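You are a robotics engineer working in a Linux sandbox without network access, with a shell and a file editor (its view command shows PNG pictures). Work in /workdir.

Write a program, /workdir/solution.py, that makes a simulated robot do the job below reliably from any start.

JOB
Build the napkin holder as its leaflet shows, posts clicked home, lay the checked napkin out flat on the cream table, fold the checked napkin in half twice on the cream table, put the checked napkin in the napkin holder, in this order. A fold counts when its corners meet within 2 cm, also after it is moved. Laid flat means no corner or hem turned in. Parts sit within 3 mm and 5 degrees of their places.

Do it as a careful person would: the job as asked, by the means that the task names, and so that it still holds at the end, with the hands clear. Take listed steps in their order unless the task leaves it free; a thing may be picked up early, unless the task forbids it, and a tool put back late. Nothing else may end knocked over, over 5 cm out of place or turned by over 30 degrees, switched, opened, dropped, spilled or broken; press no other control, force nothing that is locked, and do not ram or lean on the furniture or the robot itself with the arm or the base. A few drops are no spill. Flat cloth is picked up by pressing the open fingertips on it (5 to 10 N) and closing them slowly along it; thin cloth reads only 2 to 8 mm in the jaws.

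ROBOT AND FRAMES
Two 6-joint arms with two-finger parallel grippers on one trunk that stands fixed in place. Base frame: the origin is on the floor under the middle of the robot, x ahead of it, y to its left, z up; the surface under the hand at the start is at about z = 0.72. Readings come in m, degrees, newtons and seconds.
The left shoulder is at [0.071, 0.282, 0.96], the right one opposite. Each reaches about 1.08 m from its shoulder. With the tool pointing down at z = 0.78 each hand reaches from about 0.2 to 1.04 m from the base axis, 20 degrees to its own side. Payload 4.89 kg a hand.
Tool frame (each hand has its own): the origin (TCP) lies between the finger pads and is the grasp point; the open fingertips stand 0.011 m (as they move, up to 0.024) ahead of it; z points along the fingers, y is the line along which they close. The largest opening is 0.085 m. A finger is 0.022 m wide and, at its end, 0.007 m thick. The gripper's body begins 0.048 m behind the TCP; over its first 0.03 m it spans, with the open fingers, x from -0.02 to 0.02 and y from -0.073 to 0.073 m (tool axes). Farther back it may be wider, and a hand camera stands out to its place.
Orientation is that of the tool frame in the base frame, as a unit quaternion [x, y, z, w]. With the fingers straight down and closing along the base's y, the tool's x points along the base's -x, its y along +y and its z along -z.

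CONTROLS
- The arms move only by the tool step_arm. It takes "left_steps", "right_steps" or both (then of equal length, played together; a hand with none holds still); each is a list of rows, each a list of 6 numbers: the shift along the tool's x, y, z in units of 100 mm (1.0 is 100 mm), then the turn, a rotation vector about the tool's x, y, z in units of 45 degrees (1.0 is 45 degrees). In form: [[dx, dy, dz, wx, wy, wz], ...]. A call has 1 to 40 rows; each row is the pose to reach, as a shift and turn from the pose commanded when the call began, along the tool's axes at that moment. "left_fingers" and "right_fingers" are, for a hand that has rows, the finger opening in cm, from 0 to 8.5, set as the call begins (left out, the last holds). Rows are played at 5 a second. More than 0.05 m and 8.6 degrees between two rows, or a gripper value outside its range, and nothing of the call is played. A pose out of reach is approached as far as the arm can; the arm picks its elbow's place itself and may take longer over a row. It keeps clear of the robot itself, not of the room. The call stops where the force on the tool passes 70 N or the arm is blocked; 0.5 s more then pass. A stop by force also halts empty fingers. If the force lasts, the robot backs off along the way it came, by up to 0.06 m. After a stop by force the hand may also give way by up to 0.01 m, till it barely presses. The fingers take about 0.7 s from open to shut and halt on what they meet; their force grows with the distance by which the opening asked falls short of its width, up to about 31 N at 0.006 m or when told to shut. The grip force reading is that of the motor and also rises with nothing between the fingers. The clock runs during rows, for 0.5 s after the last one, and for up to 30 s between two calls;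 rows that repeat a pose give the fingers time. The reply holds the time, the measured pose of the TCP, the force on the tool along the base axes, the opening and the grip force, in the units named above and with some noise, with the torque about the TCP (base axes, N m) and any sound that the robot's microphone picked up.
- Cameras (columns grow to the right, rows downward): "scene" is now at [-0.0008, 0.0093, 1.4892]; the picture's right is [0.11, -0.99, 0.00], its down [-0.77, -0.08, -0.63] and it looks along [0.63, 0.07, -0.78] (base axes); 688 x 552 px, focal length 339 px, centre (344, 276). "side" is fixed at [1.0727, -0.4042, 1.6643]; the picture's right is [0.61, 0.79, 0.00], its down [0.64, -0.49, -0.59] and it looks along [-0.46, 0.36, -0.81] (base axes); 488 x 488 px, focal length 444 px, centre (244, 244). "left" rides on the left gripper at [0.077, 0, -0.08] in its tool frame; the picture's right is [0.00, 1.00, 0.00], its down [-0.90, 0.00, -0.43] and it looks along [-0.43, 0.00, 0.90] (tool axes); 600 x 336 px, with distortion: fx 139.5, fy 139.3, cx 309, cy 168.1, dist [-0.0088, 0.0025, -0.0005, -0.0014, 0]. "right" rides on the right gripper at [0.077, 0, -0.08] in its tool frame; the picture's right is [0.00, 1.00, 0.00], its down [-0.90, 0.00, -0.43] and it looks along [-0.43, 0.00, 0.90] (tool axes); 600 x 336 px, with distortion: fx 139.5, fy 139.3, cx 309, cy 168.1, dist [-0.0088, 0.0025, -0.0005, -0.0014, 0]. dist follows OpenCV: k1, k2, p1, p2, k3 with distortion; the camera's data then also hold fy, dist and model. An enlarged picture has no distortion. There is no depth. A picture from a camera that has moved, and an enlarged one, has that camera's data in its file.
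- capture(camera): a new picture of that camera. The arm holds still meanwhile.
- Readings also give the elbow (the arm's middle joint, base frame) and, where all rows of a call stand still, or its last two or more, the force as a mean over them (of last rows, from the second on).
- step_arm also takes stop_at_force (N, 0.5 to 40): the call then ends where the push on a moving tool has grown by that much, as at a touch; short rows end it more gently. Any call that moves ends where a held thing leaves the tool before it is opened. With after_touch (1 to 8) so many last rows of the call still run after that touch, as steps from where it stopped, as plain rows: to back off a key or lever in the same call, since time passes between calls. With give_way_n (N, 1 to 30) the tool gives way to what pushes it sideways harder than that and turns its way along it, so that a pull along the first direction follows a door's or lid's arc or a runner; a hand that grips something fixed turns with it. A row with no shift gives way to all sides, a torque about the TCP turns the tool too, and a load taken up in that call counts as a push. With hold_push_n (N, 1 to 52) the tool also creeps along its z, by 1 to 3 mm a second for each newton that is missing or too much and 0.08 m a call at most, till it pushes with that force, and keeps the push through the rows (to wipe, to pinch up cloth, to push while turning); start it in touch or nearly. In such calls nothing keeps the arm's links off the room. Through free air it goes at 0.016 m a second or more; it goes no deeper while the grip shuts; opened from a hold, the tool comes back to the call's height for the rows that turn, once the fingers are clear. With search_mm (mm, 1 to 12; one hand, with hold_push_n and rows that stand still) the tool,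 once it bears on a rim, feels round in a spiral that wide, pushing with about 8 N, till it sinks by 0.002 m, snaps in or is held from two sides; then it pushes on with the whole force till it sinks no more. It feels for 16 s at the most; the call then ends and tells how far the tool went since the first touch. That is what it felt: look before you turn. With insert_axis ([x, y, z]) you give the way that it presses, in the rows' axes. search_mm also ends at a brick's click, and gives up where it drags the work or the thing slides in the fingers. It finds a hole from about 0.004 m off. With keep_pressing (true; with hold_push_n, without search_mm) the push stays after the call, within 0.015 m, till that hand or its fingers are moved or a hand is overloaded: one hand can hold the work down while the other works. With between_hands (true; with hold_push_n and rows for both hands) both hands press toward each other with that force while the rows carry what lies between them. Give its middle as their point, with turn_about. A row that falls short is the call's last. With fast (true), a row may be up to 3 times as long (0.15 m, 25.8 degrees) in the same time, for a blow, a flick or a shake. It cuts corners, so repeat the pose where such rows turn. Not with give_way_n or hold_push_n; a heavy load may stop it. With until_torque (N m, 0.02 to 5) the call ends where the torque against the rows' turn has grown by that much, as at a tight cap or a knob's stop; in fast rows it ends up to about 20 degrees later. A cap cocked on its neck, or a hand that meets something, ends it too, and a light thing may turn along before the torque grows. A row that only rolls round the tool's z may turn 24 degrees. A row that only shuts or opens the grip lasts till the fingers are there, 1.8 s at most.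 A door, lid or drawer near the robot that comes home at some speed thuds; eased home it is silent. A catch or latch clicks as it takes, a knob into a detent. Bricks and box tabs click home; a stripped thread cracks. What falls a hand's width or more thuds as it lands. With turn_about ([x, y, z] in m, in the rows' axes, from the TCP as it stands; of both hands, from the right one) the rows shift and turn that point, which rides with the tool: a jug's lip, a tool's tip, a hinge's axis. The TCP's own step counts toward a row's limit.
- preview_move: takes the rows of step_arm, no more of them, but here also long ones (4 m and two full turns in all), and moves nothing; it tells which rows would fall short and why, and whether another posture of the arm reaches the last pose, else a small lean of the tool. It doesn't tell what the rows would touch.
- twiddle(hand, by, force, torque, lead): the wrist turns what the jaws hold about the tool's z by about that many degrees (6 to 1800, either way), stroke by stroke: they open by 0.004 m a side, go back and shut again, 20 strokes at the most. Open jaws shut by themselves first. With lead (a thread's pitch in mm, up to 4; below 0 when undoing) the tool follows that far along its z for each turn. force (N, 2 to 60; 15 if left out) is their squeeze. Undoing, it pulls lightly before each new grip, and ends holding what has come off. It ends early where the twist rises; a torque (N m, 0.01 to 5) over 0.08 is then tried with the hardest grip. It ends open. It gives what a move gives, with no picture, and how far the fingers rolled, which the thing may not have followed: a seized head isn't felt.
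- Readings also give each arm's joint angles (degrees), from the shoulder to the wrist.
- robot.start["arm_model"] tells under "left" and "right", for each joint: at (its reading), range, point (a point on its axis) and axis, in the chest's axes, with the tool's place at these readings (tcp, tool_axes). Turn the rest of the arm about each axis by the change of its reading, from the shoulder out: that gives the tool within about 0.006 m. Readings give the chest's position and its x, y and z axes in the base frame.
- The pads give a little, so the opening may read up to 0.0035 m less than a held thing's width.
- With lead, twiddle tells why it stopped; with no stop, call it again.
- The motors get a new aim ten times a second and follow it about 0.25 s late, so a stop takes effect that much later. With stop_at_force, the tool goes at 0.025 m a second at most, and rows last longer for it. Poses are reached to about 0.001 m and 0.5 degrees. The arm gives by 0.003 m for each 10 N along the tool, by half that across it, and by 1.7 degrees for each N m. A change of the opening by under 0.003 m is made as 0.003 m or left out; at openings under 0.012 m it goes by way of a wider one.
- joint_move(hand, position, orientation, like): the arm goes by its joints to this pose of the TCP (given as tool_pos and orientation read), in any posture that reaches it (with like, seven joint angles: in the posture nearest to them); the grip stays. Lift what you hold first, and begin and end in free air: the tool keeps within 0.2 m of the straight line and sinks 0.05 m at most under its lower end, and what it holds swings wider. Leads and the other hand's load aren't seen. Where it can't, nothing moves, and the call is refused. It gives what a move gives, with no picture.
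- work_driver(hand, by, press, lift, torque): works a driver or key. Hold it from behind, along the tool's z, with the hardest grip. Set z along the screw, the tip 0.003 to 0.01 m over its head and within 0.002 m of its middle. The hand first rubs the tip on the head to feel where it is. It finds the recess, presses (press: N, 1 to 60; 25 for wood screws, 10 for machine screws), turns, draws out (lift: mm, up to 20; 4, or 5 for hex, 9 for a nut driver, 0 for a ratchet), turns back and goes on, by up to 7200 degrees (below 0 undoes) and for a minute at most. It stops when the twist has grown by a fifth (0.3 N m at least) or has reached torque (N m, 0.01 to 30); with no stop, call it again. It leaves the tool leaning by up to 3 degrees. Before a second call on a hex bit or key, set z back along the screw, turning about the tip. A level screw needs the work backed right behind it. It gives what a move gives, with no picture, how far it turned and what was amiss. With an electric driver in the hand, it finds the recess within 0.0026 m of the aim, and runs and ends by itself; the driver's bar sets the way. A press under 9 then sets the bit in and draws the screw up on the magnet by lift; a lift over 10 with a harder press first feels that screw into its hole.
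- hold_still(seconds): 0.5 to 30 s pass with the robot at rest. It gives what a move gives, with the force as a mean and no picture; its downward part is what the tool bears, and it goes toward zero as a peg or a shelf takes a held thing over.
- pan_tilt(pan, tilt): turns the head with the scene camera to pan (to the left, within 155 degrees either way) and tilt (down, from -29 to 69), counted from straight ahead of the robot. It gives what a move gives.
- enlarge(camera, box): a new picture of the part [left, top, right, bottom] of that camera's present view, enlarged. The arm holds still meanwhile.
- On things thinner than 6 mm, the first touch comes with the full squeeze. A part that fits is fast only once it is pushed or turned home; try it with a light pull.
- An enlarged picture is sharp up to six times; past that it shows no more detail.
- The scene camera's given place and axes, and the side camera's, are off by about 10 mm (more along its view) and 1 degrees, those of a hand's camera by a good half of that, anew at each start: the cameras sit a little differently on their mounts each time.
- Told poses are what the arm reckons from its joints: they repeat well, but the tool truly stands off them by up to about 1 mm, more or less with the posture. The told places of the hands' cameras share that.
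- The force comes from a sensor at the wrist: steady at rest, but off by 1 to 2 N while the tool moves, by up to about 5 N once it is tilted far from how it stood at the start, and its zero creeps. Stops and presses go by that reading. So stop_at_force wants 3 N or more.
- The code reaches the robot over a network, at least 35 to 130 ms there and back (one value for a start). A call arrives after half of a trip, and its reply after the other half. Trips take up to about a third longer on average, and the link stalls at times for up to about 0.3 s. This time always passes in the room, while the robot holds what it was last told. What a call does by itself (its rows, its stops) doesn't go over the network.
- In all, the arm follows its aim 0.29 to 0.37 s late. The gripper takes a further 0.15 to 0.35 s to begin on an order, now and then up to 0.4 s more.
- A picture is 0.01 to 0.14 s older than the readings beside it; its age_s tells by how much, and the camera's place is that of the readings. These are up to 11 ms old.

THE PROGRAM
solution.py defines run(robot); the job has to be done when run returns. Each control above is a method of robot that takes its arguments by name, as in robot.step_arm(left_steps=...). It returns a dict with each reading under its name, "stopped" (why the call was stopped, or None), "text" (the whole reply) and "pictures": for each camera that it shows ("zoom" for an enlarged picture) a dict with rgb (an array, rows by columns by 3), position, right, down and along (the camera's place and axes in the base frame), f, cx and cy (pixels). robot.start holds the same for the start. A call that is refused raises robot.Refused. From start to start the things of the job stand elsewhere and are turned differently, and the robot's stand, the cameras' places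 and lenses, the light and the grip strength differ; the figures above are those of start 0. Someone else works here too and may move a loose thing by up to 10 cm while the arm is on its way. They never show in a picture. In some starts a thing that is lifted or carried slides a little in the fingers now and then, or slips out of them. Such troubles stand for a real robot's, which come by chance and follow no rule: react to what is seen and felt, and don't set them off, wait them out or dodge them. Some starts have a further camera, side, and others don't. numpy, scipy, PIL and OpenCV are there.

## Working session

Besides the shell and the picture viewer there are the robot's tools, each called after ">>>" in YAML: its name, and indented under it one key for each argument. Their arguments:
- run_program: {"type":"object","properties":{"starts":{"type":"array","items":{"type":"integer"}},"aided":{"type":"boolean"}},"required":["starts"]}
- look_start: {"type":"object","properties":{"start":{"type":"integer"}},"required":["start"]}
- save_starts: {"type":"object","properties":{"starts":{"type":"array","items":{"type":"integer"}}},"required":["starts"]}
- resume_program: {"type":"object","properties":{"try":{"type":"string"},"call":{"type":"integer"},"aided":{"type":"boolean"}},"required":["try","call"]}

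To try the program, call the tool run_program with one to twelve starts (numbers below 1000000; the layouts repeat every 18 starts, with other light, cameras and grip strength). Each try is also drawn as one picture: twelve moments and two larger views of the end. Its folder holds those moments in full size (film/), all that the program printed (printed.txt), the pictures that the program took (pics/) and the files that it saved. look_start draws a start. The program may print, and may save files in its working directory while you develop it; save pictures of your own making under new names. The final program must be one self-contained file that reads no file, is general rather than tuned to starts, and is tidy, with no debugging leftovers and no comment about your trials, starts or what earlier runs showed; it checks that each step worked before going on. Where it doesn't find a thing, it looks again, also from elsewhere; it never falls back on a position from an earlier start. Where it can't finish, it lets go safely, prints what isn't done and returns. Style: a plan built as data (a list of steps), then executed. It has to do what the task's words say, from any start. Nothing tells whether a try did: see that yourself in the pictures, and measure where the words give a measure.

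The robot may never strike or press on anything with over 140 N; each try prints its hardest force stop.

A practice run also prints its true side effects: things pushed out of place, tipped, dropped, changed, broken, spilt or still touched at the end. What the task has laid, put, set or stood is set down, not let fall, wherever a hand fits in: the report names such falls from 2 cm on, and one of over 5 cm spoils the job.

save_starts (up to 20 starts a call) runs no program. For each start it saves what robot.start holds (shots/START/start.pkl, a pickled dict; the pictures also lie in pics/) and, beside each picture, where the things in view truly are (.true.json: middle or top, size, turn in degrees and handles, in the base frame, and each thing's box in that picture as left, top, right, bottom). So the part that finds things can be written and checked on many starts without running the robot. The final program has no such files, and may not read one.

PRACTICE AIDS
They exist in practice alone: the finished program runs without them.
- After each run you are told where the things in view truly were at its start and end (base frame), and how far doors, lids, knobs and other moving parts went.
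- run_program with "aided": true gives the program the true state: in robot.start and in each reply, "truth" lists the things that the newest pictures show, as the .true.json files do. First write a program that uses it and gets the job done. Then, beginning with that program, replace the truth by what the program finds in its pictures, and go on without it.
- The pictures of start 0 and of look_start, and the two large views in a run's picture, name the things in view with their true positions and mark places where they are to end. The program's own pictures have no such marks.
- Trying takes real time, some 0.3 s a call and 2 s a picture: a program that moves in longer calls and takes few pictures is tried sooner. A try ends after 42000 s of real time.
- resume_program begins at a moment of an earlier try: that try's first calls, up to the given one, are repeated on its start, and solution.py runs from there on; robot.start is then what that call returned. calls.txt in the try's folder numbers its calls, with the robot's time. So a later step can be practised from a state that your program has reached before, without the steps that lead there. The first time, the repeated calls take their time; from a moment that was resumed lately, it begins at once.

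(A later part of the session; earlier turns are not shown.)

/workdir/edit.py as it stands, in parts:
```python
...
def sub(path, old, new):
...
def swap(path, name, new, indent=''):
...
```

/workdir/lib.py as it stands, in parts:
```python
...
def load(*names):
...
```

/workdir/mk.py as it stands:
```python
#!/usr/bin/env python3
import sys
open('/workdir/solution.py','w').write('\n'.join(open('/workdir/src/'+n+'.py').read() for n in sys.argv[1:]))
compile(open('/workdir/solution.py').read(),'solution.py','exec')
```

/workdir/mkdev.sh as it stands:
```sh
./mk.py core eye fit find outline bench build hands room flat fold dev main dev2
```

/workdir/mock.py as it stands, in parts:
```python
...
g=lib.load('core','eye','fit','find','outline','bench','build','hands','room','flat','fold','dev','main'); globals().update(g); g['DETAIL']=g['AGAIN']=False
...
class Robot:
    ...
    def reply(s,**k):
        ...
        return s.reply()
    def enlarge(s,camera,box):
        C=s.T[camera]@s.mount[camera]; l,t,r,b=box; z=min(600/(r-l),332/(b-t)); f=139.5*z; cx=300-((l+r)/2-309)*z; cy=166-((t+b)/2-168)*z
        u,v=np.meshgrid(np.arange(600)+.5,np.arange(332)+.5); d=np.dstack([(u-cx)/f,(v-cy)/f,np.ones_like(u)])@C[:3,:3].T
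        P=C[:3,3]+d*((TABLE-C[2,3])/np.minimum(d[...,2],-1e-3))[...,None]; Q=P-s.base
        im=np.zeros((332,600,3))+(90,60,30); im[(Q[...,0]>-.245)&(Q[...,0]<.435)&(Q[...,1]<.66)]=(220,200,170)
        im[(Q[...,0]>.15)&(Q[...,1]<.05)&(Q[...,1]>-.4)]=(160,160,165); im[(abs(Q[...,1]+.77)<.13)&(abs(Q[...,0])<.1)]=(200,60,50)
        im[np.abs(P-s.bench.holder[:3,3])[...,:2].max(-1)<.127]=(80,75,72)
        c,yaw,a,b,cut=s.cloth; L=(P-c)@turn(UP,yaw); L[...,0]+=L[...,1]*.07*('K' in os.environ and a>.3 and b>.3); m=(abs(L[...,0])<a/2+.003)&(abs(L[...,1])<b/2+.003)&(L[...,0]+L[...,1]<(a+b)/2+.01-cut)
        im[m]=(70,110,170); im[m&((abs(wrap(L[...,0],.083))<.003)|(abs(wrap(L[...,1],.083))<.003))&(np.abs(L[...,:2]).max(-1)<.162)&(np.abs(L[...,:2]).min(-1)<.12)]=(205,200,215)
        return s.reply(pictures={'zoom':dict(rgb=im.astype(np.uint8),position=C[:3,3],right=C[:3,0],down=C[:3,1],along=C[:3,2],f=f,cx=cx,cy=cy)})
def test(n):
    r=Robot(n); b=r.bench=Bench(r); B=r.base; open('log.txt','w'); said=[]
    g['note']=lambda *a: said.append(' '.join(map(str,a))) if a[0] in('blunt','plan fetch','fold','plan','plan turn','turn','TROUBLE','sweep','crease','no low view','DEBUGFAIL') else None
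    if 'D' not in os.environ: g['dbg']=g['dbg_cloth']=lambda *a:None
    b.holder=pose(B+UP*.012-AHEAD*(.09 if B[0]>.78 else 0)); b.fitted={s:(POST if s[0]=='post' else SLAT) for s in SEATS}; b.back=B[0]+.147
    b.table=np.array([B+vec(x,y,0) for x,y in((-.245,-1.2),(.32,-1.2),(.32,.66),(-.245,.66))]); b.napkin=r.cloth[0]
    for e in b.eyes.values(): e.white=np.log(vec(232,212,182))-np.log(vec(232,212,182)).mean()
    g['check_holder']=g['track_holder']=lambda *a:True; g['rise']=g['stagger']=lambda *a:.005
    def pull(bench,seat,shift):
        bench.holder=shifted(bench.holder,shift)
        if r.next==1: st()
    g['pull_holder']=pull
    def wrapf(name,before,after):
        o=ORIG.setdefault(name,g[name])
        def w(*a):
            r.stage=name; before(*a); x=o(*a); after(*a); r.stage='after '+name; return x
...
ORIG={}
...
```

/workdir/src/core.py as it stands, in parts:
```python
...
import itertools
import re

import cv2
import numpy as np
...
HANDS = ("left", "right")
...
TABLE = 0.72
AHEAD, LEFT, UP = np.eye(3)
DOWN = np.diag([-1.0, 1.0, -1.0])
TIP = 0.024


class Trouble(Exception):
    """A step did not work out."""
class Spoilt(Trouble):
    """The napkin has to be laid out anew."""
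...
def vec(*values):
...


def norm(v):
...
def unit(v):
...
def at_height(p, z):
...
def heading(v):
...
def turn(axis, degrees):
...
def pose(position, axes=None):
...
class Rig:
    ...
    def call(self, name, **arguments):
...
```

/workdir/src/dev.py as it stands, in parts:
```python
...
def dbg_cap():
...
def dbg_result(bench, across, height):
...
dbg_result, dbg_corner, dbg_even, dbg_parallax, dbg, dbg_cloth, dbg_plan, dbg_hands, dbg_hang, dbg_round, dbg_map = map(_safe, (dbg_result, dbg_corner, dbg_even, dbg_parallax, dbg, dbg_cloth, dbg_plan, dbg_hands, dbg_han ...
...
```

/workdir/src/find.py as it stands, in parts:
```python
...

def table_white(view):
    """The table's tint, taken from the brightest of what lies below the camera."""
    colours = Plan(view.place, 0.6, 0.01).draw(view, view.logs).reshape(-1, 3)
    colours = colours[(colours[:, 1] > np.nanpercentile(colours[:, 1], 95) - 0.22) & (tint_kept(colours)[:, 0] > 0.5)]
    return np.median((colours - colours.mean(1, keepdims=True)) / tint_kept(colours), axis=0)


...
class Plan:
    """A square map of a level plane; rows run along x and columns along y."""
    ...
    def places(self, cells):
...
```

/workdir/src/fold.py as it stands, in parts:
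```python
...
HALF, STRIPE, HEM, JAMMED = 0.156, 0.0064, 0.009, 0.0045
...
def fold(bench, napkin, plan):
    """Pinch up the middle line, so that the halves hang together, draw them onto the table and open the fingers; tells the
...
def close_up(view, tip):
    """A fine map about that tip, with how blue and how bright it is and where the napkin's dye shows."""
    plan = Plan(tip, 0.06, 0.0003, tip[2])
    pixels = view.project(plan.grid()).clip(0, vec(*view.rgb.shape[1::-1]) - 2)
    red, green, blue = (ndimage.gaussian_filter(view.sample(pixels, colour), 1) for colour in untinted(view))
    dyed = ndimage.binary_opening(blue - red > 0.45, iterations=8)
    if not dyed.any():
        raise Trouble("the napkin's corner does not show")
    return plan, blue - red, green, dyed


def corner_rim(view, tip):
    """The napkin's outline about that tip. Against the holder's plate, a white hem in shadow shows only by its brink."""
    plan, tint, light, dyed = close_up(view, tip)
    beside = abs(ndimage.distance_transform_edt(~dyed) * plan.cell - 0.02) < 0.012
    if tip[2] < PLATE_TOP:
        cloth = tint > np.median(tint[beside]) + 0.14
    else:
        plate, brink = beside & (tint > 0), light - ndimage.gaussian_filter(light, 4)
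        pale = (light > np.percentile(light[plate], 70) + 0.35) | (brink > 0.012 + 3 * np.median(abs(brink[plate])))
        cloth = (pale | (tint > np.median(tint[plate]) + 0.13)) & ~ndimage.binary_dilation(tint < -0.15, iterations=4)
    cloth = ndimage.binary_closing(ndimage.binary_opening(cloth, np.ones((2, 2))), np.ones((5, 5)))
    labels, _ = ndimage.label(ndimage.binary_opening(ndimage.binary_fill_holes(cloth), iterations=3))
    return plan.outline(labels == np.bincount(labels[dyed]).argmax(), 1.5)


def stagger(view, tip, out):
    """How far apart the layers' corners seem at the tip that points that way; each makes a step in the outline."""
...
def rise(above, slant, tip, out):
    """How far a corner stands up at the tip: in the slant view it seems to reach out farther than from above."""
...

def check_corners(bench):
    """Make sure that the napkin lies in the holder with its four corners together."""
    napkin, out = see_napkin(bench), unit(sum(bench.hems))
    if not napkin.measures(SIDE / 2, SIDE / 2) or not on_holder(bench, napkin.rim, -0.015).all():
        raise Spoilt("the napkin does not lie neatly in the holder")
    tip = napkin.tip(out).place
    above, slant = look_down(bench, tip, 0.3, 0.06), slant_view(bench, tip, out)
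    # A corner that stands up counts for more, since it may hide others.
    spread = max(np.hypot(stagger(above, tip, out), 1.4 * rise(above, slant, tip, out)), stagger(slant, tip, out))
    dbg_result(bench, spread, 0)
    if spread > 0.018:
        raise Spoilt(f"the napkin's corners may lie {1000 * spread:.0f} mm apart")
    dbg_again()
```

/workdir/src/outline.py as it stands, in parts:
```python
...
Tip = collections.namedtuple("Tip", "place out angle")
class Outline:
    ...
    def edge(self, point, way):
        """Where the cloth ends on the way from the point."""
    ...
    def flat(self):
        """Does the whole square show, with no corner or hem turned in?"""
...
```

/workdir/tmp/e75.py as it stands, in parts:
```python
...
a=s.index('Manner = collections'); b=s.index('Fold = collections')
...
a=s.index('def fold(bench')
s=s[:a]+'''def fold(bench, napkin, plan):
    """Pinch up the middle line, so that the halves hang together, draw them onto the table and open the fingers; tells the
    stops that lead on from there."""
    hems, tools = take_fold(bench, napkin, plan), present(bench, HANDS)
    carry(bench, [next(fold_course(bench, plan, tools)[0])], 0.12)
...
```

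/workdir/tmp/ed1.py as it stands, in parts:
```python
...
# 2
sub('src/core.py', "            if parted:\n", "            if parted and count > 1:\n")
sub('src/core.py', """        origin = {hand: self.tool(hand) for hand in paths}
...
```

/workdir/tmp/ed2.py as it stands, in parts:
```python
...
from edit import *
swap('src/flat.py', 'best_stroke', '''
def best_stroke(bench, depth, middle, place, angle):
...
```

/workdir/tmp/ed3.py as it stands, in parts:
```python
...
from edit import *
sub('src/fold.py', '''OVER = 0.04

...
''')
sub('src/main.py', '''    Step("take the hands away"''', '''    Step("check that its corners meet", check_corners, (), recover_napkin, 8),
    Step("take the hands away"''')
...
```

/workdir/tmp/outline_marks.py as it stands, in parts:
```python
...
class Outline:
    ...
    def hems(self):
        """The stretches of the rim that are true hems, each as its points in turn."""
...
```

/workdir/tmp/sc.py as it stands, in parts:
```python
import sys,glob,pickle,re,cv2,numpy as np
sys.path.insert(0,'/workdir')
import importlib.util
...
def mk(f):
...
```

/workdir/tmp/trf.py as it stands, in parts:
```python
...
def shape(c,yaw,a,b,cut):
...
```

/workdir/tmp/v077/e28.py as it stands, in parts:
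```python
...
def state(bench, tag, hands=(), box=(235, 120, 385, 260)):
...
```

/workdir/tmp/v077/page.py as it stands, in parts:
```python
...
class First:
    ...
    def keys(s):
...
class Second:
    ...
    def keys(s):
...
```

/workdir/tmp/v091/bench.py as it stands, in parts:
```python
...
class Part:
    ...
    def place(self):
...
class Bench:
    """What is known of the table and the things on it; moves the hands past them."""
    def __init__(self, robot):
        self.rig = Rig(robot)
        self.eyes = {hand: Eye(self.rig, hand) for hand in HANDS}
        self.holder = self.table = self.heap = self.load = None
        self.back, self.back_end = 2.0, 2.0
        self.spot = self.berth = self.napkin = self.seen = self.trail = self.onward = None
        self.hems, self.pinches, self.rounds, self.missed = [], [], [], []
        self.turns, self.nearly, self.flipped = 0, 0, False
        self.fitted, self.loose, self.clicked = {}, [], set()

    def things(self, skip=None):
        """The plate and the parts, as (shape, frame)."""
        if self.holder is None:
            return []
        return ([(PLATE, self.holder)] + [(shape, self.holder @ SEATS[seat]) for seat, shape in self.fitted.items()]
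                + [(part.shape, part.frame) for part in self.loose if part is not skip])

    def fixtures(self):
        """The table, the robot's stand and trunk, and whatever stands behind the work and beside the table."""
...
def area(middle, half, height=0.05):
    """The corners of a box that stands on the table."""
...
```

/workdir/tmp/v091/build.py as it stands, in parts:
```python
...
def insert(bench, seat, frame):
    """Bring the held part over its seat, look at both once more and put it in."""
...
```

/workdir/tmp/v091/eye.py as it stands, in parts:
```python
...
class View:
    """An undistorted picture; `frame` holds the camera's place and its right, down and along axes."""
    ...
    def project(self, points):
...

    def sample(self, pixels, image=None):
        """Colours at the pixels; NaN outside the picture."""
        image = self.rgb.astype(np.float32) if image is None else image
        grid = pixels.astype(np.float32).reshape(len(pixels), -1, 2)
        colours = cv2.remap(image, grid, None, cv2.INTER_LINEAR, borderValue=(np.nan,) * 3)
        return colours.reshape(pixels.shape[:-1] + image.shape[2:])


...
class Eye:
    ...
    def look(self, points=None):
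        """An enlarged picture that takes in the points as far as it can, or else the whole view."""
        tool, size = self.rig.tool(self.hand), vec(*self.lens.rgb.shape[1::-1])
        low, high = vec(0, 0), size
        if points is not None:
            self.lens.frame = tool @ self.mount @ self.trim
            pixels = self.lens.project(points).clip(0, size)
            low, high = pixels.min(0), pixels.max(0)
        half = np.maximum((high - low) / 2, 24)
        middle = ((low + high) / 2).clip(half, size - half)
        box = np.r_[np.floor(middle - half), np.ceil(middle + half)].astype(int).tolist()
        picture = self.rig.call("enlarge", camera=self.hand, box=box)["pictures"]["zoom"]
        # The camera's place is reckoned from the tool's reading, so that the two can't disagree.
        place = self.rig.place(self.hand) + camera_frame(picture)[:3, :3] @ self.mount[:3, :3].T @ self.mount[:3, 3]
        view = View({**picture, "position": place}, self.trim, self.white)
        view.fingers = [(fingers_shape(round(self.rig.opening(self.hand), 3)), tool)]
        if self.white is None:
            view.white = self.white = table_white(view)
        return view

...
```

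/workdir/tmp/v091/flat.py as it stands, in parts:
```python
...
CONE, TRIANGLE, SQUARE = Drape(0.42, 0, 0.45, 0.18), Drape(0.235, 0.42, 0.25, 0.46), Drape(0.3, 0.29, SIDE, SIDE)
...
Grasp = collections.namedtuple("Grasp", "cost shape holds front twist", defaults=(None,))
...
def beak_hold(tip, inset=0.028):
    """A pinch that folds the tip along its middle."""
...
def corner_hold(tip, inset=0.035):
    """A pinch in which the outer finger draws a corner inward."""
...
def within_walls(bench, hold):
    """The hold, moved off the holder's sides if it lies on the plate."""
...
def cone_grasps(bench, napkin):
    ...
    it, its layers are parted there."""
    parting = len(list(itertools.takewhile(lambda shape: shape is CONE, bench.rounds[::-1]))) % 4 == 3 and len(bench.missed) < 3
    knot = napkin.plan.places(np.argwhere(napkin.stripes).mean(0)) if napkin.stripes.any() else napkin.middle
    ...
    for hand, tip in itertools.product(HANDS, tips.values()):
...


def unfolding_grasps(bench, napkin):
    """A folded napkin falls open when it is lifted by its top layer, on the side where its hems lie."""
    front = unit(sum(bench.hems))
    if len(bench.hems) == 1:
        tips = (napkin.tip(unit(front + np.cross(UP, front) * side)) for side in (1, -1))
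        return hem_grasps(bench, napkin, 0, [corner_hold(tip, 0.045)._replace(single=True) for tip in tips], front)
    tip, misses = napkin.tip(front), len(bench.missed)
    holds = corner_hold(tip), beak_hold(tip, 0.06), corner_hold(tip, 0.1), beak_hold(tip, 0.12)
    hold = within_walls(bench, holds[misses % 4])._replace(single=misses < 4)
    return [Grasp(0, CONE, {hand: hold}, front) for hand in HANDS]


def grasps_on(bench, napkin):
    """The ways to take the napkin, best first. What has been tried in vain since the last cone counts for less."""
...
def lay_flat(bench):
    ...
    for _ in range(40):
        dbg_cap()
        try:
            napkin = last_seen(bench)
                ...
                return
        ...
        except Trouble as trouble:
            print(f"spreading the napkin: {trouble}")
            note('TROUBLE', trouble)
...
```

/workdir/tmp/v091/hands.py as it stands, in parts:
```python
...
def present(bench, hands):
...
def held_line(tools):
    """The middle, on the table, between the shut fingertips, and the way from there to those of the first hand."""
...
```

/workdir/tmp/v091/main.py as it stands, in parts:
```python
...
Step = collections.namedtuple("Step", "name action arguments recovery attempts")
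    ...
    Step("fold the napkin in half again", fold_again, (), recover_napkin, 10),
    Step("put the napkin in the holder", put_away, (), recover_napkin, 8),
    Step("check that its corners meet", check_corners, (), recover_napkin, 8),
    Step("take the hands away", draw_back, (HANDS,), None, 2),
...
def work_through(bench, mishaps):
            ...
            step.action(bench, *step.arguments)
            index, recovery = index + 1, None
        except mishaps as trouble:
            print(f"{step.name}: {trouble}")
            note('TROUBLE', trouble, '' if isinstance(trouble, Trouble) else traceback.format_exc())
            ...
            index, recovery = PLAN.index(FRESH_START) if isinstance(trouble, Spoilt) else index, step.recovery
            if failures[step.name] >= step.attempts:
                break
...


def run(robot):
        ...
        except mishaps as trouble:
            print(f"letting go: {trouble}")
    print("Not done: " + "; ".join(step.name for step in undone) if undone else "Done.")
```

```bash
cd /workdir; cat > tmp/ed.py <<'EOF'
import sys; sys.path.insert(0,'/workdir')
from edit import sub, swap
sub('src/eye.py','''    def sample(self, pixels, image=None):''','''    def box(self, points):
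        """The part of the picture that takes in the points as far as it can."""
        size = vec(*self.rgb.shape[1::-1])
        pixels = self.project(points).clip(0, size)
        half = np.maximum(np.ptp(pixels, axis=0) / 2, 24)
        middle = ((pixels.min(0) + pixels.max(0)) / 2).clip(half, size - half)
        return np.r_[np.floor(middle - half), np.ceil(middle + half)].astype(int).tolist()

    def sample(self, pixels, image=None):''')
sub('src/eye.py','''        """An enlarged picture that takes in the points as far as it can, or else the whole view."""
        tool, size = self.rig.tool(self.hand), vec(*self.lens.rgb.shape[1::-1])
        low, high = vec(0, 0), size
        if points is not None:
            self.lens.frame = tool @ self.mount @ self.trim
            pixels = self.lens.project(points).clip(0, size)
            low, high = pixels.min(0), pixels.max(0)
        half = np.maximum((high - low) / 2, 24)
        middle = ((low + high) / 2).clip(half, size - half)
        box = np.r_[np.floor(middle - half), np.ceil(middle + half)].astype(int).tolist()
''','''        """An enlarged picture of the points, or else the whole view."""
        tool = self.rig.tool(self.hand)
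        self.lens.frame = tool @ self.mount @ self.trim
        box = [0, 0, *self.lens.rgb.shape[1::-1]] if points is None else self.lens.box(points)
''')
sub('src/eye.py','table_white(view)','table_white(view, view.place)')
open('src/eye.py','a').write('''

def head_view(rig, place):
    """An enlarged picture of that place from the robot's head."""
    rig.call("pan_tilt", pan=heading(place), tilt=50)
    whole = View(rig.call("capture", camera="scene")["pictures"]["scene"])
    view = View(rig.call("enlarge", camera="scene", box=whole.box(area(place, 0.12, 0)))["pictures"]["zoom"])
    view.white = table_white(view, place)
    return view
''')
sub('src/find.py','''def table_white(view):
    """The table's tint, taken from the brightest of what lies below the camera."""
    colours = Plan(view.place, 0.6''','''def table_white(view, place):
    """The table's tint, taken from the brightest of what lies about that place."""
    colours = Plan(place, 0.6''')
sub('src/fold.py','''    dyed = ndimage.binary_opening(blue - red > 0.45, iterations=8)
    if not dyed.any():
        raise Trouble("the napkin's corner does not show")
    return plan, blue - red, green, dyed
''','''    return plan, blue - red, green, ndimage.binary_opening(blue - red > 0.45, iterations=8)
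''')
sub('src/fold.py','''    plan, tint, light, dyed = close_up(view, tip)
''','''    plan, tint, light, dyed = close_up(view, tip)
    if not dyed.any():
        raise Trouble("the napkin's corner does not show")
''')
sub('src/fold.py','''def check_corners(bench):''','''def check_spread(spread):
    if spread > 0.017:
        raise Spoilt(f"the napkin's corners may lie {1000 * spread:.0f} mm apart")


def check_fold(bench):
    """Make sure that the corners meet on the table, as far as the head's camera sees them between the arms."""
    tip = held_line(present(bench, HANDS))[0] + HALF * (bench.hems[0] / 2 + bench.hems[1]) + UP * 0.004
    view, out = head_view(bench.rig, tip), unit(sum(bench.hems))
    plan, _, _, dyed = close_up(view, tip)
    if dyed.any():
        cloth = plan.places(np.argwhere(dyed))
        check_spread(stagger(view, cloth[np.argmax(cloth @ out)], out))


def check_stowed(bench):''')
sub('src/fold.py','''    spread = max(np.hypot(stagger(above, tip, out), 1.4 * rise(above, slant, tip, out)), stagger(slant, tip, out))
    dbg_result(bench, spread, 0)
    if spread > 0.018:
        raise Spoilt(f"the napkin's corners may lie {1000 * spread:.0f} mm apart")
''','''    check_spread(max(np.hypot(stagger(above, tip, out), 1.4 * rise(above, slant, tip, out)), stagger(slant, tip, out)))
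''')
swap('src/flat.py','unfolding_grasps','''def unfolding_grasps(bench, napkin):
    """A folded napkin falls open when it is lifted by its top layer, on the side where its hems lie. Several pinches
    are tried in turn."""
    front, misses = unit(sum(bench.hems)), len(bench.missed)
    if len(bench.hems) == 1:
        holds = [beak_hold(Tip(napkin.edge(napkin.middle + np.cross(UP, front) * aside, front), front, 180), inset)
                 for inset, aside in itertools.product((0.04, 0.06), (0.06, -0.06))]
    else:
        tip = napkin.tip(front)
        holds = corner_hold(tip), beak_hold(tip, 0.06), corner_hold(tip, 0.1), beak_hold(tip, 0.12)
    for hand, (k, hold) in itertools.product(HANDS, enumerate(holds)):
        yield Grasp(0.4 * ((k - misses) % 4), CONE, {hand: within_walls(bench, hold)._replace(single=misses < 4)}, front)
''')
sub('src/flat.py','% 4 == 3 and len(bench.missed) < 3','% 4 == 3 and not bench.missed')
EOF
python3 tmp/ed.py; grep -n "def area" -A8 src/*.py | head -30; grep -n "table_white\|lens\." src/{core,eye,fit,find,outline,bench,build,hands,room,flat,fold,main}.py; sed -n 140,291p src/bench.py
```

```text
src/bench.py:193:def area(middle, half, height=0.05):
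src/bench.py-194-    """The corners of a box that stands on the table."""
src/bench.py-195-    return at_height(middle, TABLE + height / 2) + SIGNS * (half, half, height / 2)
src/bench.py-196-
src/bench.py-197-
src/bench.py-198-# ---------------------------------------------------------------- grips and regrips
src/bench.py-199-
src/bench.py-200-SEATS = {("post", k): pose(PEGS[k] + UP * POST.half[2]) for k in range(4)}
src/bench.py-201-SEATS |= {("slat", k): pose((PEGS[k] + PEGS[(k + 1) % 4]) / 2 + UP * 0.028, turn(UP, 90 * k)) for k in range(4)}
src/eye.py:55:        self.mount = np.linalg.inv(rig.tool(hand)) @ self.lens.told
src/eye.py:61:        self.lens.frame = tool @ self.mount @ self.trim
src/eye.py:62:        box = [0, 0, *self.lens.rgb.shape[1::-1]] if points is None else self.lens.box(points)
src/eye.py:69:            view.white = self.white = table_white(view, view.place)
src/eye.py:82:    view.white = table_white(view, place)
src/find.py:14:def table_white(view, place):
src/build.py:11:        view.white = table_white(view)

    def take_over(self, hand):
        """Get the other arm out of this one's way."""
        self.park(other(hand))

    def viewpoint(self, hand, target, distance, yaw=0.0):
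        """A pose from which the hand's camera sees the target from as straight above as the arm allows."""
        out, blocks = heading(target - self.rig.arms[hand].root), self.blocks()
        for lean in (-10, 0, 10, 20, 30, 40, 50):
            tool = self.eyes[hand].aim(target, distance, turn(direction(out - 90), lean) @ facing(yaw))
            if self.room(hand, tool, 0.085, blocks) > 0.02:
                return tool
        return None

    def view(self, hand, points, distance, yaw=0.0):
        """Go and look at the points from above."""
        tool = self.viewpoint(hand, np.mean(points, axis=0), distance, yaw)
        if tool is None:
            raise Trouble(f"the {hand} hand's camera can't get there")
        self.take_over(hand)
        self.travel(hand, tool, fingers=0.085)
        return self.eyes[hand].look(points)

    def nearer_hand(self, place):
        return min(HANDS, key=lambda hand: abs(norm(at_height(place - self.rig.arms[hand].root, 0)) - 0.5))

    def supports(self, middle, half, cell):
        """Points of a grid about `middle` on the table or on the plate."""
        places = Plan(middle, half, cell).grid().reshape(-1, 3)
        places = places[inside(self.table, places) > -0.01]
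        on_plate = np.abs(apply(np.linalg.inv(self.holder), places)[:, :2]).max(1) < SLAB.half[0]
        places[on_plate, 2] = self.holder[2, 3]
        return places


def apart(bench, tools):
    """The least distance between the two hands and arms in these poses."""
    balls, own = [], hand_balls(0.06)
    for hand, tool in tools.items():
        arm = bench.rig.arms[hand]
        joints = (arm.solve(tool) or (None, np.array([arm.root, apply(tool, -UP * arm.hand)])))[1]
        links = np.linspace(joints[:-1], joints[1:], 5).reshape(-1, 3)
        balls.append(np.r_[np.c_[apply(tool, own[:, :3]), own[:, 3]], np.c_[links, np.full(len(links), 0.072)]])
    first, second = balls[0][:, None], balls[1]
    return (np.linalg.norm((first - second)[..., :3], axis=2) - (first + second)[..., 3]).min()


def touching(point, axes, opening=0.0):
    """The tool pose whose fingertips stand over the point, with their lowest edge at its height."""
    drop = 0.011 * abs(axes[2, 0]) + (opening / 2 + 0.007) * abs(axes[2, 1])
    return pose(point + UP * drop - axes[:, 2] * tip_reach(opening), axes)


def area(middle, half, height=0.05):
    """The corners of a box that stands on the table."""
    return at_height(middle, TABLE + height / 2) + SIGNS * (half, half, height / 2)


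# ---------------------------------------------------------------- grips and regrips

SEATS = {("post", k): pose(PEGS[k] + UP * POST.half[2]) for k in range(4)}
SEATS |= {("slat", k): pose((PEGS[k] + PEGS[(k + 1) % 4]) / 2 + UP * 0.028, turn(UP, 90 * k)) for k in range(4)}
LEFT_SLAT, NEAR_SLAT, RIGHT_SLAT, FAR_SLAT = (("slat", k) for k in range(4))
SYMMETRIES = {POST: [pose((0, 0, 0), turn(UP, 90 * k)) for k in range(4)],
              SLAT: [np.diag([a, b, a * b, 1.0]) for a in (1, -1) for b in (1, -1)]}


class Grip:
    """A tool pose in a part's frame, as deep as the fingertips can go and stay within the part's outline."""

    def __init__(self, shape, closing, angle, shift=0.0, spare=0.003):
        y = np.eye(3)[closing]
        z = turn(y, angle) @ np.eye(3)[3 - closing]
        x, point = np.cross(y, z), vec(shift, 0, 0)
        ahead = np.abs(z) > 0.1
        depth = ((shape.half - spare - point * np.sign(z) - 0.011 * np.abs(x))[ahead] / np.abs(z[ahead])).min()
        self.frame = pose(point + z * (min(depth, 0.018) - TIP), np.column_stack([x, y, z]))
        self.width, self.centred = 2 * shape.half[closing], shift == 0
        self.cost = 12 * abs(shift) + 40 * (spare - 0.003)
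        ends = apply(np.linalg.inv(self.frame), shape.corners) - (0.077, 0, -0.08)
        self.cost += 0.6 * (np.degrees(np.arctan2(ends[:, 0], ends[:, 2])).max() > 21)


GRIPS = {POST: [Grip(POST, 1, quarter + angle) for quarter in (0, 90, 180, 270) for angle in (0, 20, 33, 45, 57, 70)],
         SLAT: [Grip(SLAT, 1, angle, shift, spare) for angle in (-40, -20, 0, 20, 40)
                for shift in (0, -0.03, 0.03, -0.06, 0.06) for spare in (0.006, 0.016)]
         + [Grip(SLAT, 2, angle, shift) for angle in (-20, 0, 20) for shift in (0, -0.03, 0.03, -0.06, 0.06)]}
PLAY = 0.011


def backed(tool, shape):
    """Where a hand waits and looks before it goes to that pose."""
    return shifted(tool, UP * (0.04 if shape is POST else 0.06) - tool[:3, 2] * 0.05)


def holds(bench, shape, frame, blocks, hands=HANDS, slant=0.3):
    """The ways to hold a part in that frame, closing about level: (hand, grip) -> (cost, tool pose)."""
    found = {}
    for symmetry, grip in itertools.product(SYMMETRIES[shape], GRIPS[shape]):
        tool = frame @ symmetry @ grip.frame
        if abs(tool[2, 1]) > slant or tool[2, 2] > -0.5:
            continue
        for hand in hands:
            arm, opening = bench.rig.arms[hand], grip.width + PLAY
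            margin = arm.margin(shifted(tool, UP * 0.1))
            if margin < 6 or bench.room(hand, tool, opening, blocks) < 0.001 or arm.margin(backed(tool, shape)) < 6:
                continue
            cost = (grip.cost + 1 + tool[2, 2] + max(0, 25 - margin) / 25 + 0.3 * (hand == "left")
                    + max(0, 0.012 - bench.room(hand, tool, opening, blocks[1:])) * 80)
            if cost < found.get((hand, grip), (np.inf,))[0]:
                found[hand, grip] = cost, tool
    return found


def best_leg(first, second):
    """The cheapest way to hold a part at both ends of a carry, as (cost, hand, grip, pick pose, put pose)."""
    legs = [(1 + first[key][0] + second[key][0], *key, first[key][1], second[key][1]) for key in first if key in second]
    return min(legs, key=lambda leg: leg[0], default=(np.inf,) + (None,) * 4)


def rests(bench, part, blocks):
    """Free frames in which the part could be put down for a new grip."""
    reach, plate = norm(part.shape.half) + 0.03, len(bench.fixtures())
    free = [place for place in bench.supports(bench.holder[:3, 3], 0.5, 0.05)
            if inside(bench.table, place) > reach and room_around(np.r_[place + UP * (reach + 0.002), reach][None], blocks) > 0
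            and room_around(np.r_[place + UP * 0.013, reach][None], blocks[1:plate] + blocks[plate + 1:]) > 0
            and abs(np.abs(apply(np.linalg.inv(bench.holder), place)[:2]).max() - SLAB.half[0]) > reach]
    spots = []
    for place in sorted(free, key=lambda place: norm(place - part.place) + norm(place - bench.holder[:3, 3])):
        if len(spots) < 5 and all(norm(place - spot) > 0.12 for spot in spots):
            spots.append(place)
    kinds = [(np.eye(3), yaw) for yaw in range(0, 90 if part.shape is POST else 180, 30)]
    kinds += [(LYING, yaw) for yaw in range(0, 360, 30) if part.shape is POST]
    return [resting(part.shape, turn(UP, yaw) @ axes, spot) for spot in spots for axes, yaw in kinds]


def route(bench, part, goal):
    """The cheapest way to get the part to the goal, with up to two regrips: its cost, its first leg and
    whether that leg ends at the goal."""
    blocks = bench.blocks(skip=part)
    start, end = holds(bench, part.shape, part.frame, blocks), holds(bench, part.shape, goal, blocks)
    direct = best_leg(start, end)
    options = [(direct[0], direct, True)]
    if start and end and direct[0] > 4:
        stops = [holds(bench, part.shape, frame, blocks) for frame in rests(bench, part, blocks)]
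        lasts = [best_leg(stop, end)[0] for stop in stops]
        for stop, last in zip(stops, lasts):
            first = best_leg(start, stop)
            if first[0] < np.inf:
                last = min([last] + [best_leg(stop, later)[0] + more for later, more in zip(stops, lasts) if more < last])
                options.append((first[0] + last, first, False))
    return min(options, key=lambda option: option[0])
```

```bash
cd /workdir; cat > tmp/ed.py <<'EOF'
import sys; sys.path.insert(0,'/workdir')
from edit import sub, swap
sub('src/build.py','table_white(view)','table_white(view, view.place)')
sub('src/core.py','import re\n','import re\nimport time\n')
sub('src/core.py','TIP = 0.024\n','TIP = 0.024\nPATIENCE = 15000\n')
sub('src/bench.py','''        self.fitted, self.loose, self.clicked = {}, [], set()
''','''        self.fitted, self.loose, self.clicked = {}, [], set()
        self.began = time.monotonic()

    def time_left(self):
        """The seconds till the work is given up, so that the hands can still let go before the try is ended."""
        return PATIENCE - (time.monotonic() - self.began)

    def report(self, subject, outcome):
        print(f"{self.rig.state['t']:.0f} s, {subject}: {outcome}")
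''')
sub('src/flat.py','''        dbg_cap()
''','''        if bench.time_left() < 0:
            break
''')
sub('src/flat.py','print(f"spreading the napkin: {trouble}")','bench.report("spreading the napkin", trouble)')
sub('src/main.py','''    Step("put the napkin in the holder", put_away, (), recover_napkin, 8),
    Step("check that its corners meet", check_corners, (), recover_napkin, 8),''','''    Step("check that its corners meet", check_fold, (), recover_napkin, 10),
    Step("put the napkin in the holder", put_away, (), recover_napkin, 10),
    Step("check that its corners still meet", check_stowed, (), recover_napkin, 10),''')
sub('src/main.py','''            index, recovery = index + 1, None
''','''            bench.report(step.name, "done")
            index, recovery = index + 1, None
''')
sub('src/main.py','print(f"{step.name}: {trouble}")','bench.report(step.name, trouble)')
sub('src/main.py','print(f"letting go: {trouble}")','bench.report("letting go", trouble)')
sub('src/main.py','if failures[step.name] >= step.attempts:','if failures[step.name] >= step.attempts or bench.time_left() < 1500:')
EOF
python3 tmp/ed.py; sed -n 1,25p src/build.py; grep -n "print(" src/{core,eye,fit,find,outline,bench,build,hands,room,flat,fold,main}.py; grep -n "table_white" tmp/sc*.py st.py lib.py; python3 - <<'EOF'
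import pickle
s=pickle.load(open('/workdir/shots/0/start.pkl','rb')); print(s['pictures']['scene'].keys(), s['pictures']['scene']['rgb'].shape, s['t'])
EOF
grep -h "pan_tilt" runs/007*/calls.txt runs/007*/log.txt | head -5
```

```text
# ---------------------------------------------------------------- looking the work over

def locate_plate(bench):
    """Search the table for the plate from high above."""
    bench.take_over("right")
    for y, tilt in ((-0.2, 10), (-0.35, 25), (0.0, 25), (-0.3, -10), (-0.6, 10), (0.1, 0)):
        bench.travel("right", pose(vec(0.5, y, 1.2), facing(0, tilt)), fingers=0.085)
        view = bench.eyes["right"].look()
        view.white = table_white(view, view.place)
        holder = find_plate(view)
        if holder is not None:
            known = np.eye(4) if bench.holder is None else bench.holder
            bench.holder = nearest_alike(holder, known, SYMMETRIES[POST])
            return
    raise Trouble("the base does not show")


def nearest_alike(frame, model, symmetries):
    return max((frame @ symmetry for symmetry in symmetries), key=lambda alike: np.sum(alike[:3, :3] * model[:3, :3]))


def calibrate(bench, hand):
    """Work out how the hand's camera really sits, from several views of the plate."""
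src/bench.py:71:        print(f"{self.rig.state['t']:.0f} s, {subject}: {outcome}")
src/main.py:67:    print("Not done: " + "; ".join(step.name for step in undone) if undone else "Done.")
tmp/sc3.py:4:    m=pickle.load(open(f[:-1],'rb')); c=m['corners']; v=mk(f); v.white=table_white(v); tip=at_height(m['tip'],TABLE+.004); mid=held_line(m['tools'])[0]; h=unit(held_line(m['tools'])[1]); h*=np.sign(h@(tip-mid)); u=np.cross(UP,h); u*=np.sign(u@(tip-mid)); out=unit(u+h)
dict_keys(['position', 'right', 'down', 'along', 'f', 'cx', 'cy', 'age_s', 'rgb']) (552, 688, 3) 0.0
1 1.3 s pan_tilt
1 1.5 s pan_tilt
1 1.4 s pan_tilt
1 1.6 s pan_tilt
#1 t=1.3 real=1 pan_tilt {'pan': -5.559947263309534, 'tilt': 50} 
```

```bash
cd /workdir; sed -i 's/time\.monotonic()/time.time()/' src/bench.py; cat > tmp/ed.py <<'EOF'
import sys; sys.path.insert(0,'/workdir')
from edit import sub, swap
sub('mock.py','''    def enlarge(s,camera,box):
        C=s.T[camera]@s.mount[camera]; l,t,r,b=box; z=min(600/(r-l),332/(b-t)); f=139.5*z; cx=300-((l+r)/2-309)*z; cy=166-((t+b)/2-168)*z
''','''    def pan_tilt(s,pan,tilt):
        s.head=pose(vec(0,0,1.489),turn(UP,pan)@turn(LEFT,tilt)@np.column_stack([-LEFT,-UP,AHEAD])); return s.reply()
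    def capture(s,camera):
        C=s.head; return s.reply(pictures={'scene':dict(rgb=np.zeros((552,688,3),np.uint8),position=C[:3,3],right=C[:3,0],down=C[:3,1],along=C[:3,2],f=339,cx=344,cy=276)})
    def enlarge(s,camera,box):
        C,f,cx,cy=(s.head,339,344,276) if camera=='scene' else (s.T[camera]@s.mount[camera],139.5,309,168)
        l,t,r,b=box; z=min(600/(r-l),332/(b-t)); f=f*z; cx=300-((l+r)/2-cx)*z; cy=166-((t+b)/2-cy)*z
''')
sub('mock.py',"""g['rise']=g['stagger']=lambda *a:.005""","""g['rise']=lambda *a:.005; ORIG.setdefault('stagger',g['stagger']); g['stagger']=lambda v,tip,out: .005 if tip[2]>.73 else (said.append(f'table stagger {ORIG["stagger"](v,tip,out):.3f}'),.005)[1]; Bench.report=lambda *a:said.append(str(a[1:]))""")
EOF
python3 tmp/ed.py; cat > tmp/sc3.py <<'EOF'
import sys; sys.path.insert(0,'tmp')
from sc import *
for f in sorted(glob.glob('runs/091*/t*_loose2.pkl')):
    m=pickle.load(open(f[:-1],'rb')); c=m['corners']; v=mk(f); tip=at_height(m['tip'],TABLE+.004); mid=held_line(m['tools'])[0]; h=unit(held_line(m['tools'])[1]); h*=np.sign(h@(tip-mid)); u=np.cross(UP,h); u*=np.sign(u@(tip-mid)); out=unit(u+h)
    old=tip; tip=mid+S.HALF*(h/2+u)+UP*.004; v.white=table_white(v,tip); t0=tip
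    plan,*_,dyed=S.close_up(v,tip); rim=plan.places(np.argwhere(dyed)); tip=rim[np.argmax(rim@out)]
    e=S.stagger(v,tip,out); print(f[14:23],f'true {1000*max(norm(a-b) for a in c for b in c):.0f} est {1000*e:.0f}',(1000*(t0-old)[:2]).round(),(1000*(tip-t0)[:2]).round())
EOF
python3 tmp/sc3.py; (U=1 N=7 python3 mock.py 0 7 > tmp/m1.txt 2>&1 & U=1 N=7 python3 mock.py 10 13 > tmp/m2.txt 2>&1; wait); cat tmp/m1.txt tmp/m2.txt
```

```text
0 (0.67, 0.046) ok spot [0.62 0.05] holder [ 0.64 -0.38] t 967 cpu 103 0 [] 
      plan turn 135 68 [0.585 0.046]
      turn [('l', [0.655, 0.066], 16, 8), ('r', [0.512, 0.025], 16, 15)]
      plan turn 135 68 [0.585 0.046]
      plan sq 0.95 0.75  scrape bd push 6 spin 0 way 0 run 0.09 [0.625 0.046]
      blunt [-2. -3. -2. 17.] False 
      plan sq 0.48 0.15  scrape dd push 6 spin 88 way 0 run 0.09 [0.625 0.046]
      blunt [-2. -3. -2. -1.] True 
7 (0.44, -0.105) ok spot [0.54 0.21] holder [ 0.41 -0.22] t 966 cpu 124 0 [] 
      plan turn 135 68 [0.545 0.21 ]
      turn [('l', [0.615, 0.23], 16, 8), ('r', [0.472, 0.189], 16, 15)]
      plan turn 135 68 [0.545 0.21 ]
      plan sq 1.27 0.74   bd push 6 spin 0 way 0 run 0.05 [0.505 0.21 ]
      blunt [-3. -2. -2. 16.] False 
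      plan sq 0.85 0.17   dd push 6 spin -2 way 180 run 0.01 [0.505 0.21 ]
      blunt [-3. -2. -3. -3.] True 
10 (0.84, -0.305) ok spot [0.78 0.01] holder [ 0.72 -0.42] t 1126 cpu 164 0 [] 
      plan turn -135 -68 [0.78 0.01]
      plan sq 0.84 0.75  scrape db push 6 spin 0 way 0 run 0.09 [0.78 0.08]
      blunt [16. -3. -1. -3.] False 
      turn [('l', [0.851, 0.153], -44, 0), ('r', [0.698, -0.005], -44, 0)]
      plan turn 88 88 [0.78 0.01]
      plan sq 0.21 0.16  scrape dd push 6 spin 0 way 0 run 0.09 [0.82 0.01]
      blunt [-3. -2. -2. -3.] True 
13 (0.89, 0.045) ok spot [0.83 0.03] holder [ 0.77 -0.4 ] t 1114 cpu 113 0 [] 
      plan turn -135 -67 [0.79 0.03]
      plan sq 0.89 0.75  scrape db push 6 spin 0 way 0 run 0.09 [0.83 0.03]
      blunt [-3. -2. -3. 15.] False 
      turn [('l', [0.9, 0.103], -44, 0), ('r', [0.748, -0.055], -44, 0)]
      plan turn 88 88 [0.79 0.03]
      plan sq 0.37 0.19  scrape dd push 6 spin 0 way 0 run 0.09 [0.83 0.03]
      blunt [-3. -2. -3. -2.] True Traceback (most recent call last):
  File "/workdir/tmp/sc3.py", line 5, in <module>
    old=tip; tip=mid+S.HALF*(h/2+u)+UP*.004; v.white=table_white(v,tip); t0=tip
                                                     ~~~~~~~~~~~^^^^^^^
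TypeError: table_white() takes 1 positional argument but 2 were given
```

```bash
cd /workdir; ./mkdev.sh; python3 tmp/sc3.py; (U=1 N=70 python3 mock.py 9 > tmp/m1.txt 2>&1 & U=1 N=70 python3 mock.py 14 > tmp/m2.txt 2>&1; wait); grep -v "turn \[\|blunt" tmp/m1.txt tmp/m2.txt | cut -c1-170; ./strip.py tmp/tidy.py
```

```text
156/t0728 true 15 est 13 [4. 2.] [-26.  -1.]
156/t1309 true 47 est 41 [ 4. -0.] [-40.  10.]
157/t1009 true 19 est 0 [ 4. -2.] [-10.  -2.]
158/t0428 true 13 est 9 [4. 2.] [48. -6.]
159/t1090 true 16 est 0 [ 4. -3.] [27. -7.]
160/t0560 true 21 est 15 [ 4. -0.] [24. -3.]
161/t0660 true 15 est 7 [4. 3.] [22. -8.]
161/t1104 true 18 est 0 [ 4. -1.] [23. -3.]
162/t0488 true 10 est 0 [ 4. -1.] [ 15. -13.]
162/t1118 true 34 est 15 [  5. -12.] [ 16. -14.]
163/t1082 true 14 est 0 [ 4. -8.] [24. 17.]
164/t0539 true 31 est 24 [ 4. -0.] [33. -5.]
164/t0840 true 24 est 17 [4. 3.] [32. -8.]
164/t1208 true 14 est 10 [ 4. -3.] [31. -8.]
165/t0590 true 6 est 1 [4. 0.] [ 3. -3.]
165/t0908 true 27 est 0 [4. 0.] [11. -6.]
166/t0715 true 18 est 12 [4. 3.] [-8.  3.]
166/t1314 true 46 est 37 [ 4. -1.] [ 7. 20.]
167/t0510 true 10 est 0 [4. 2.] [ 17. -22.]
167/t0833 true 14 est 6 [ 4. -1.] [ 16. -33.]
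tmp/m1.txt:9 (0.49, 0.145) ok spot [0.46 0.06] holder [ 0.46 -0.31] t 843 cpu 87 0 [] 
tmp/m1.txt:      plan cone 4.05 3.72   b push 6 spin -66 way -90 run 0.09 [0.46  0.125]
tmp/m1.txt:      plan tri 2.29 1.9   bb push 6 spin 9 way 180 run 0.05 [0.42  0.125]
tmp/m1.txt:      plan sq 1.09 0.74  scrape db push 6 spin 45 way 0 run 0.05 [0.42  0.055]
tmp/m1.txt:      plan sq 0.54 0.16  scrape dd push 6 spin 88 way 0 run 0.05 [0.42  0.055]
tmp/m1.txt:      fold [('l', [0.285, 0.05], 2, 0), ('r', [0.548, 0.059], 2, 8)]
tmp/m1.txt:      plan 0.87 spin -2 way 90 35
tmp/m1.txt:      plan fetch [0.   0.06 0.  ]
tmp/m1.txt:      fold [('l', [0.46, 0.122], -90, 0), ('r', [0.46, -0.016], 90, 8)]
tmp/m1.txt:      plan 0.46 spin 0 way 0 35
tmp/m1.txt:      DEBUGFAIL dbg_tip AttributeError("'Robot' object has no attribute 'head'")
tmp/m1.txt:      table stagger 0.001
tmp/m1.txt:      plan (np.float64(0.0), 0, 0)
tmp/m1.txt:      plan cone 0.33 0.0   d push 6 spin 45 way -90 run 0.09 [0.46  0.125]
tmp/m1.txt:      plan tri 2.29 1.9   bb push 6 spin 9 way 180 run 0.05 [0.42  0.125]
tmp/m1.txt:      plan sq 1.09 0.74  scrape db push 6 spin 45 way 0 run 0.05 [0.42  0.055]
tmp/m1.txt:      plan sq 0.54 0.16  scrape dd push 6 spin 88 way 0 run 0.05 [0.42  0.055]
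tmp/m1.txt:      fold [('l', [0.285, 0.05], 2, 0), ('r', [0.548, 0.059], 2, 8)]
tmp/m1.txt:      plan 0.87 spin -2 way 90 35
tmp/m1.txt:      plan cone 0.25 0.0   b push 6 spin 0 way -90 run 0.09 [0.46  0.125]
tmp/m1.txt:      plan tri 2.29 1.9   bb push 6 spin 9 way 180 run 0.05 [0.42  0.125]
tmp/m1.txt:      plan sq 1.09 0.74  scrape db push 6 spin 45 way 0 run 0.05 [0.42  0.055]
tmp/m1.txt:      plan sq 0.54 0.16  scrape dd push 6 spin 88 way 0 run 0.05 [0.42  0.055]
tmp/m2.txt:14 (0.59, -0.455) ok spot [ 0.64 -0.05] holder [ 0.5  -0.48] t 1044 cpu 119 0 [] 
tmp/m2.txt:      plan cone 4.1 3.78   b push 6 spin 26 way 90 run 0.05 [ 0.635 -0.05 ]
tmp/m2.txt:      plan tri 2.14 1.9   bb push 6 spin 9 way 0 run 0.09 [ 0.635 -0.05 ]
tmp/m2.txt:      plan turn 135 67 [ 0.635 -0.05 ]
tmp/m2.txt:      plan turn 135 67 [ 0.635 -0.05 ]
tmp/m2.txt:      plan sq 0.77 0.74  scrape db push 6 spin 0 way -90 run 0.13 [ 0.635 -0.05 ]
tmp/m2.txt:      plan turn -92 -92 [ 0.635 -0.05 ]
tmp/m2.txt:      plan sq 0.24 0.19  scrape dd push 6 spin 0 way 0 run 0.17 [ 0.635 -0.05 ]
tmp/m2.txt:      fold [('l', [0.5, -0.055], 2, 0), ('r', [0.771, -0.045], 2, 0)]
tmp/m2.txt:      plan 0.64 spin -2 way -90 35
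tmp/m2.txt:      plan fetch [-0.08  0.17  0.  ]
tmp/m2.txt:      fold [('l', [0.636, 0.021], -90, 8), ('r', [0.636, -0.116], 90, 0)]
tmp/m2.txt:      plan 0.54 spin 0 way 0 35
tmp/m2.txt:      DEBUGFAIL dbg_tip AttributeError("'Robot' object has no attribute 'head'")
tmp/m2.txt:      table stagger 0.000
tmp/m2.txt:      plan (np.float64(0.0), 0, 0)
tmp/m2.txt:      plan cone 0.36 0.0   d push 6 spin -45 way 90 run 0.05 [ 0.635 -0.05 ]
tmp/m2.txt:      plan tri 2.14 1.9   bb push 6 spin 9 way 0 run 0.09 [ 0.635 -0.05 ]
tmp/m2.txt:      plan turn 135 67 [ 0.635 -0.05 ]
tmp/m2.txt:      plan turn 135 67 [ 0.635 -0.05 ]
tmp/m2.txt:      plan sq 0.77 0.74  scrape db push 6 spin 0 way -90 run 0.13 [ 0.635 -0.05 ]
tmp/m2.txt:      plan turn -92 -92 [ 0.635 -0.05 ]
tmp/m2.txt:      plan sq 0.24 0.19  scrape dd push 6 spin 0 way 0 run 0.17 [ 0.635 -0.05 ]
tmp/m2.txt:      fold [('l', [0.5, -0.055], 2, 0), ('r', [0.771, -0.045], 2, 0)]
tmp/m2.txt:      plan 0.64 spin -2 way -90 35
tmp/m2.txt:      plan cone 0.28 0.0   b push 6 spin 0 way 90 run 0.05 [ 0.635 -0.05 ]
tmp/m2.txt:      plan tri 2.14 1.9   bb push 6 spin 9 way 0 run 0.09 [ 0.635 -0.05 ]
tmp/m2.txt:      plan turn 135 67 [ 0.635 -0.05 ]
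tmp/m2.txt:      plan turn 135 67 [ 0.635 -0.05 ]
tmp/m2.txt:      plan sq 0.77 0.74  scrape db push 6 spin 0 way -90 run 0.13 [ 0.635 -0.05 ]
tmp/m2.txt:      plan turn -92 -92 [ 0.635 -0.05 ]
tmp/m2.txt:      plan sq 0.24 0.19  scrape dd push 6 spin 0 way 0 run 0.17 [ 0.635 -0.05 ]
undefined set()
unused top []
unused attrs set()
2850 lines; long [748, 1460, 1510, 1543, 2255]
```

```bash
cd /workdir; for d in runs/091*; do echo $d; grep -h "TIP loose2\|RESULT" $d/log.txt | cut -c1-150; done; for l in 748 1460 1510 1543 2255; do sed -n ${l}p tmp/tidy.py; done
```

```text
runs/091_start156
   >> TIP loose2 15 [[643, -55, 1], [630, -51, 7], [631, -50, 6], [629, -49, 1]]
   >> RESULT 91 across 1 rise 8 true 14 xy 12 z [0, 9, 8, 2]
   >> TIP loose2 47 [[648, -73, 1], [645, -63, 3], [621, -35, 1], [643, -43, 1]]
runs/091_start157
   >> TIP loose2 19 [[682, -57, 1], [681, -58, 2], [685, -56, 14], [694, -44, 2]]
   >> RESULT 114 across 18 rise 21 true 18 xy 9 z [1, 2, 18, 0]
runs/091_start158
   >> TIP loose2 13 [[518, 45, 3], [523, 42, 1], [530, 49, 2], [526, 46, 4]]
   >> RESULT 74 across 12 rise 2 true 11 xy 11 z [1, 0, 1, 3]
runs/091_start159
   >> TIP loose2 16 [[665, -69, 4], [667, -64, 6], [676, -64, 3], [664, -54, 8]]
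   >> RESULT 119 across 14 rise 9 true 20 xy 19 z [7, 7, 2, 8]
runs/091_start160
   >> TIP loose2 21 [[426, -72, 6], [424, -65, 5], [440, -79, 7], [432, -75, 1]]
runs/091_start161
   >> TIP loose2 15 [[582, 101, 4], [581, 104, 4], [588, 110, 1], [582, 97, 6]]
   >> RESULT 90 across 11 rise 1 true 19 xy 19 z [3, 2, 0, 4]
   >> TIP loose2 18 [[581, -59, 3], [593, -61, 1], [582, -60, 3], [580, -49, 5]]
   >> RESULT 117 across 1 rise 3 true 15 xy 14 z [4, 0, 3, 6]
runs/091_start162
   >> TIP loose2 10 [[550, -41, 1], [542, -35, 2], [542, -40, 3], [544, -36, 5]]
   >> RESULT 78 across 10 rise 5 true 12 xy 11 z [0, 2, 3, 6]
   >> TIP loose2 34 [[550, -44, 2], [579, -33, 4], [548, -37, 4], [545, -28, 5]]
   >> RESULT 114 across 1 rise 8 true 25 xy 25 z [6, 8, 6, 8]
runs/091_start163
   >> TIP loose2 14 [[641, -55, 12], [640, -47, 11], [645, -59, 5], [641, -52, 13]]
   >> RESULT 107 across 1 rise 16 true 17 xy 11 z [14, 13, 4, 18]
runs/091_start164
   >> TIP loose2 31 [[666, -56, 8], [691, -64, 1], [666, -46, 1], [664, -50, 1]]
   >> RESULT 84 across 17 rise 17 true 21 xy 21 z [14, 0, 0, 1]
   >> TIP loose2 24 [[665, 119, 8], [665, 111, 1], [680, 123, 1], [669, 114, 20]]
   >> RESULT 102 across 22 rise 13 true 22 xy 16 z [6, 0, 0, 17]
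   >> TIP loose2 14 [[664, -51, 4], [665, -52, 4], [672, -52, 1], [663, -41, 3]]
   >> RESULT 124 across 10 rise 9 true 14 xy 13 z [5, 5, 0, 4]
runs/091_start165
   >> TIP loose2 6 [[533, -22, 2], [531, -22, 2], [532, -20, 3], [537, -23, 1]]
   >> RESULT 105 across 5 rise 3 true 5 xy 4 z [2, 3, 4, 0]
   >> TIP loose2 27 [[537, -22, 19], [555, -35, 4], [539, -29, 11], [539, -29, 16]]
   >> RESULT 124 across 21 rise 23 true 19 xy 13 z [21, 3, 13, 14]
runs/091_start166
   >> TIP loose2 18 [[498, 136, 12], [507, 138, 1], [493, 130, 2], [497, 126, 10]]
   >> RESULT 92 across 9 rise 8 true 20 xy 18 z [9, 0, 2, 9]
   >> TIP loose2 46 [[478, 114, 7], [496, 125, 6], [509, 148, 1], [501, 124, 5]]
runs/091_start167
   >> TIP loose2 10 [[598, 103, 4], [599, 107, 3], [606, 109, 1], [599, 109, 4]]
   >> RESULT 81 across 13 rise 6 true 12 xy 12 z [3, 3, 0, 4]
   >> TIP loose2 14 [[595, 104, 9], [593, 106, 7], [593, 106, 6], [604, 111, 1]]
   >> RESULT 100 across 13 rise 11 true 16 xy 13 z [10, 7, 7, 0]
                slope, offset = np.polyfit(steps, [(self.edge(corner + along * step - out * 0.06, out) - corner) @ out for step in steps], 1)
    for distance, angle in itertools.product((0.03, 0.06, 0.09, 0.12, 0.15), (0, 180, 8, -8, 172, -172) if shape is SLAT else range(0, 360, 20)):
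            gives, takes = ([(cost + known[key][0], key, tool) for key, (cost, tool) in holds(bench, SLAT, frame, blocks, [hand], 0.75).items()
    set_down(bench, nearest_alike(rest, holds(bench, SLAT, rest, bench.blocks(), [taker])[taker, grip][1] @ bench.load.frame, SYMMETRIES[SLAT]))
        for plan in sorted((plan for plan in rounds_for(bench, grasp, places[grasp.shape]) if plan.cost < limit), key=lambda plan: plan.cost):
```

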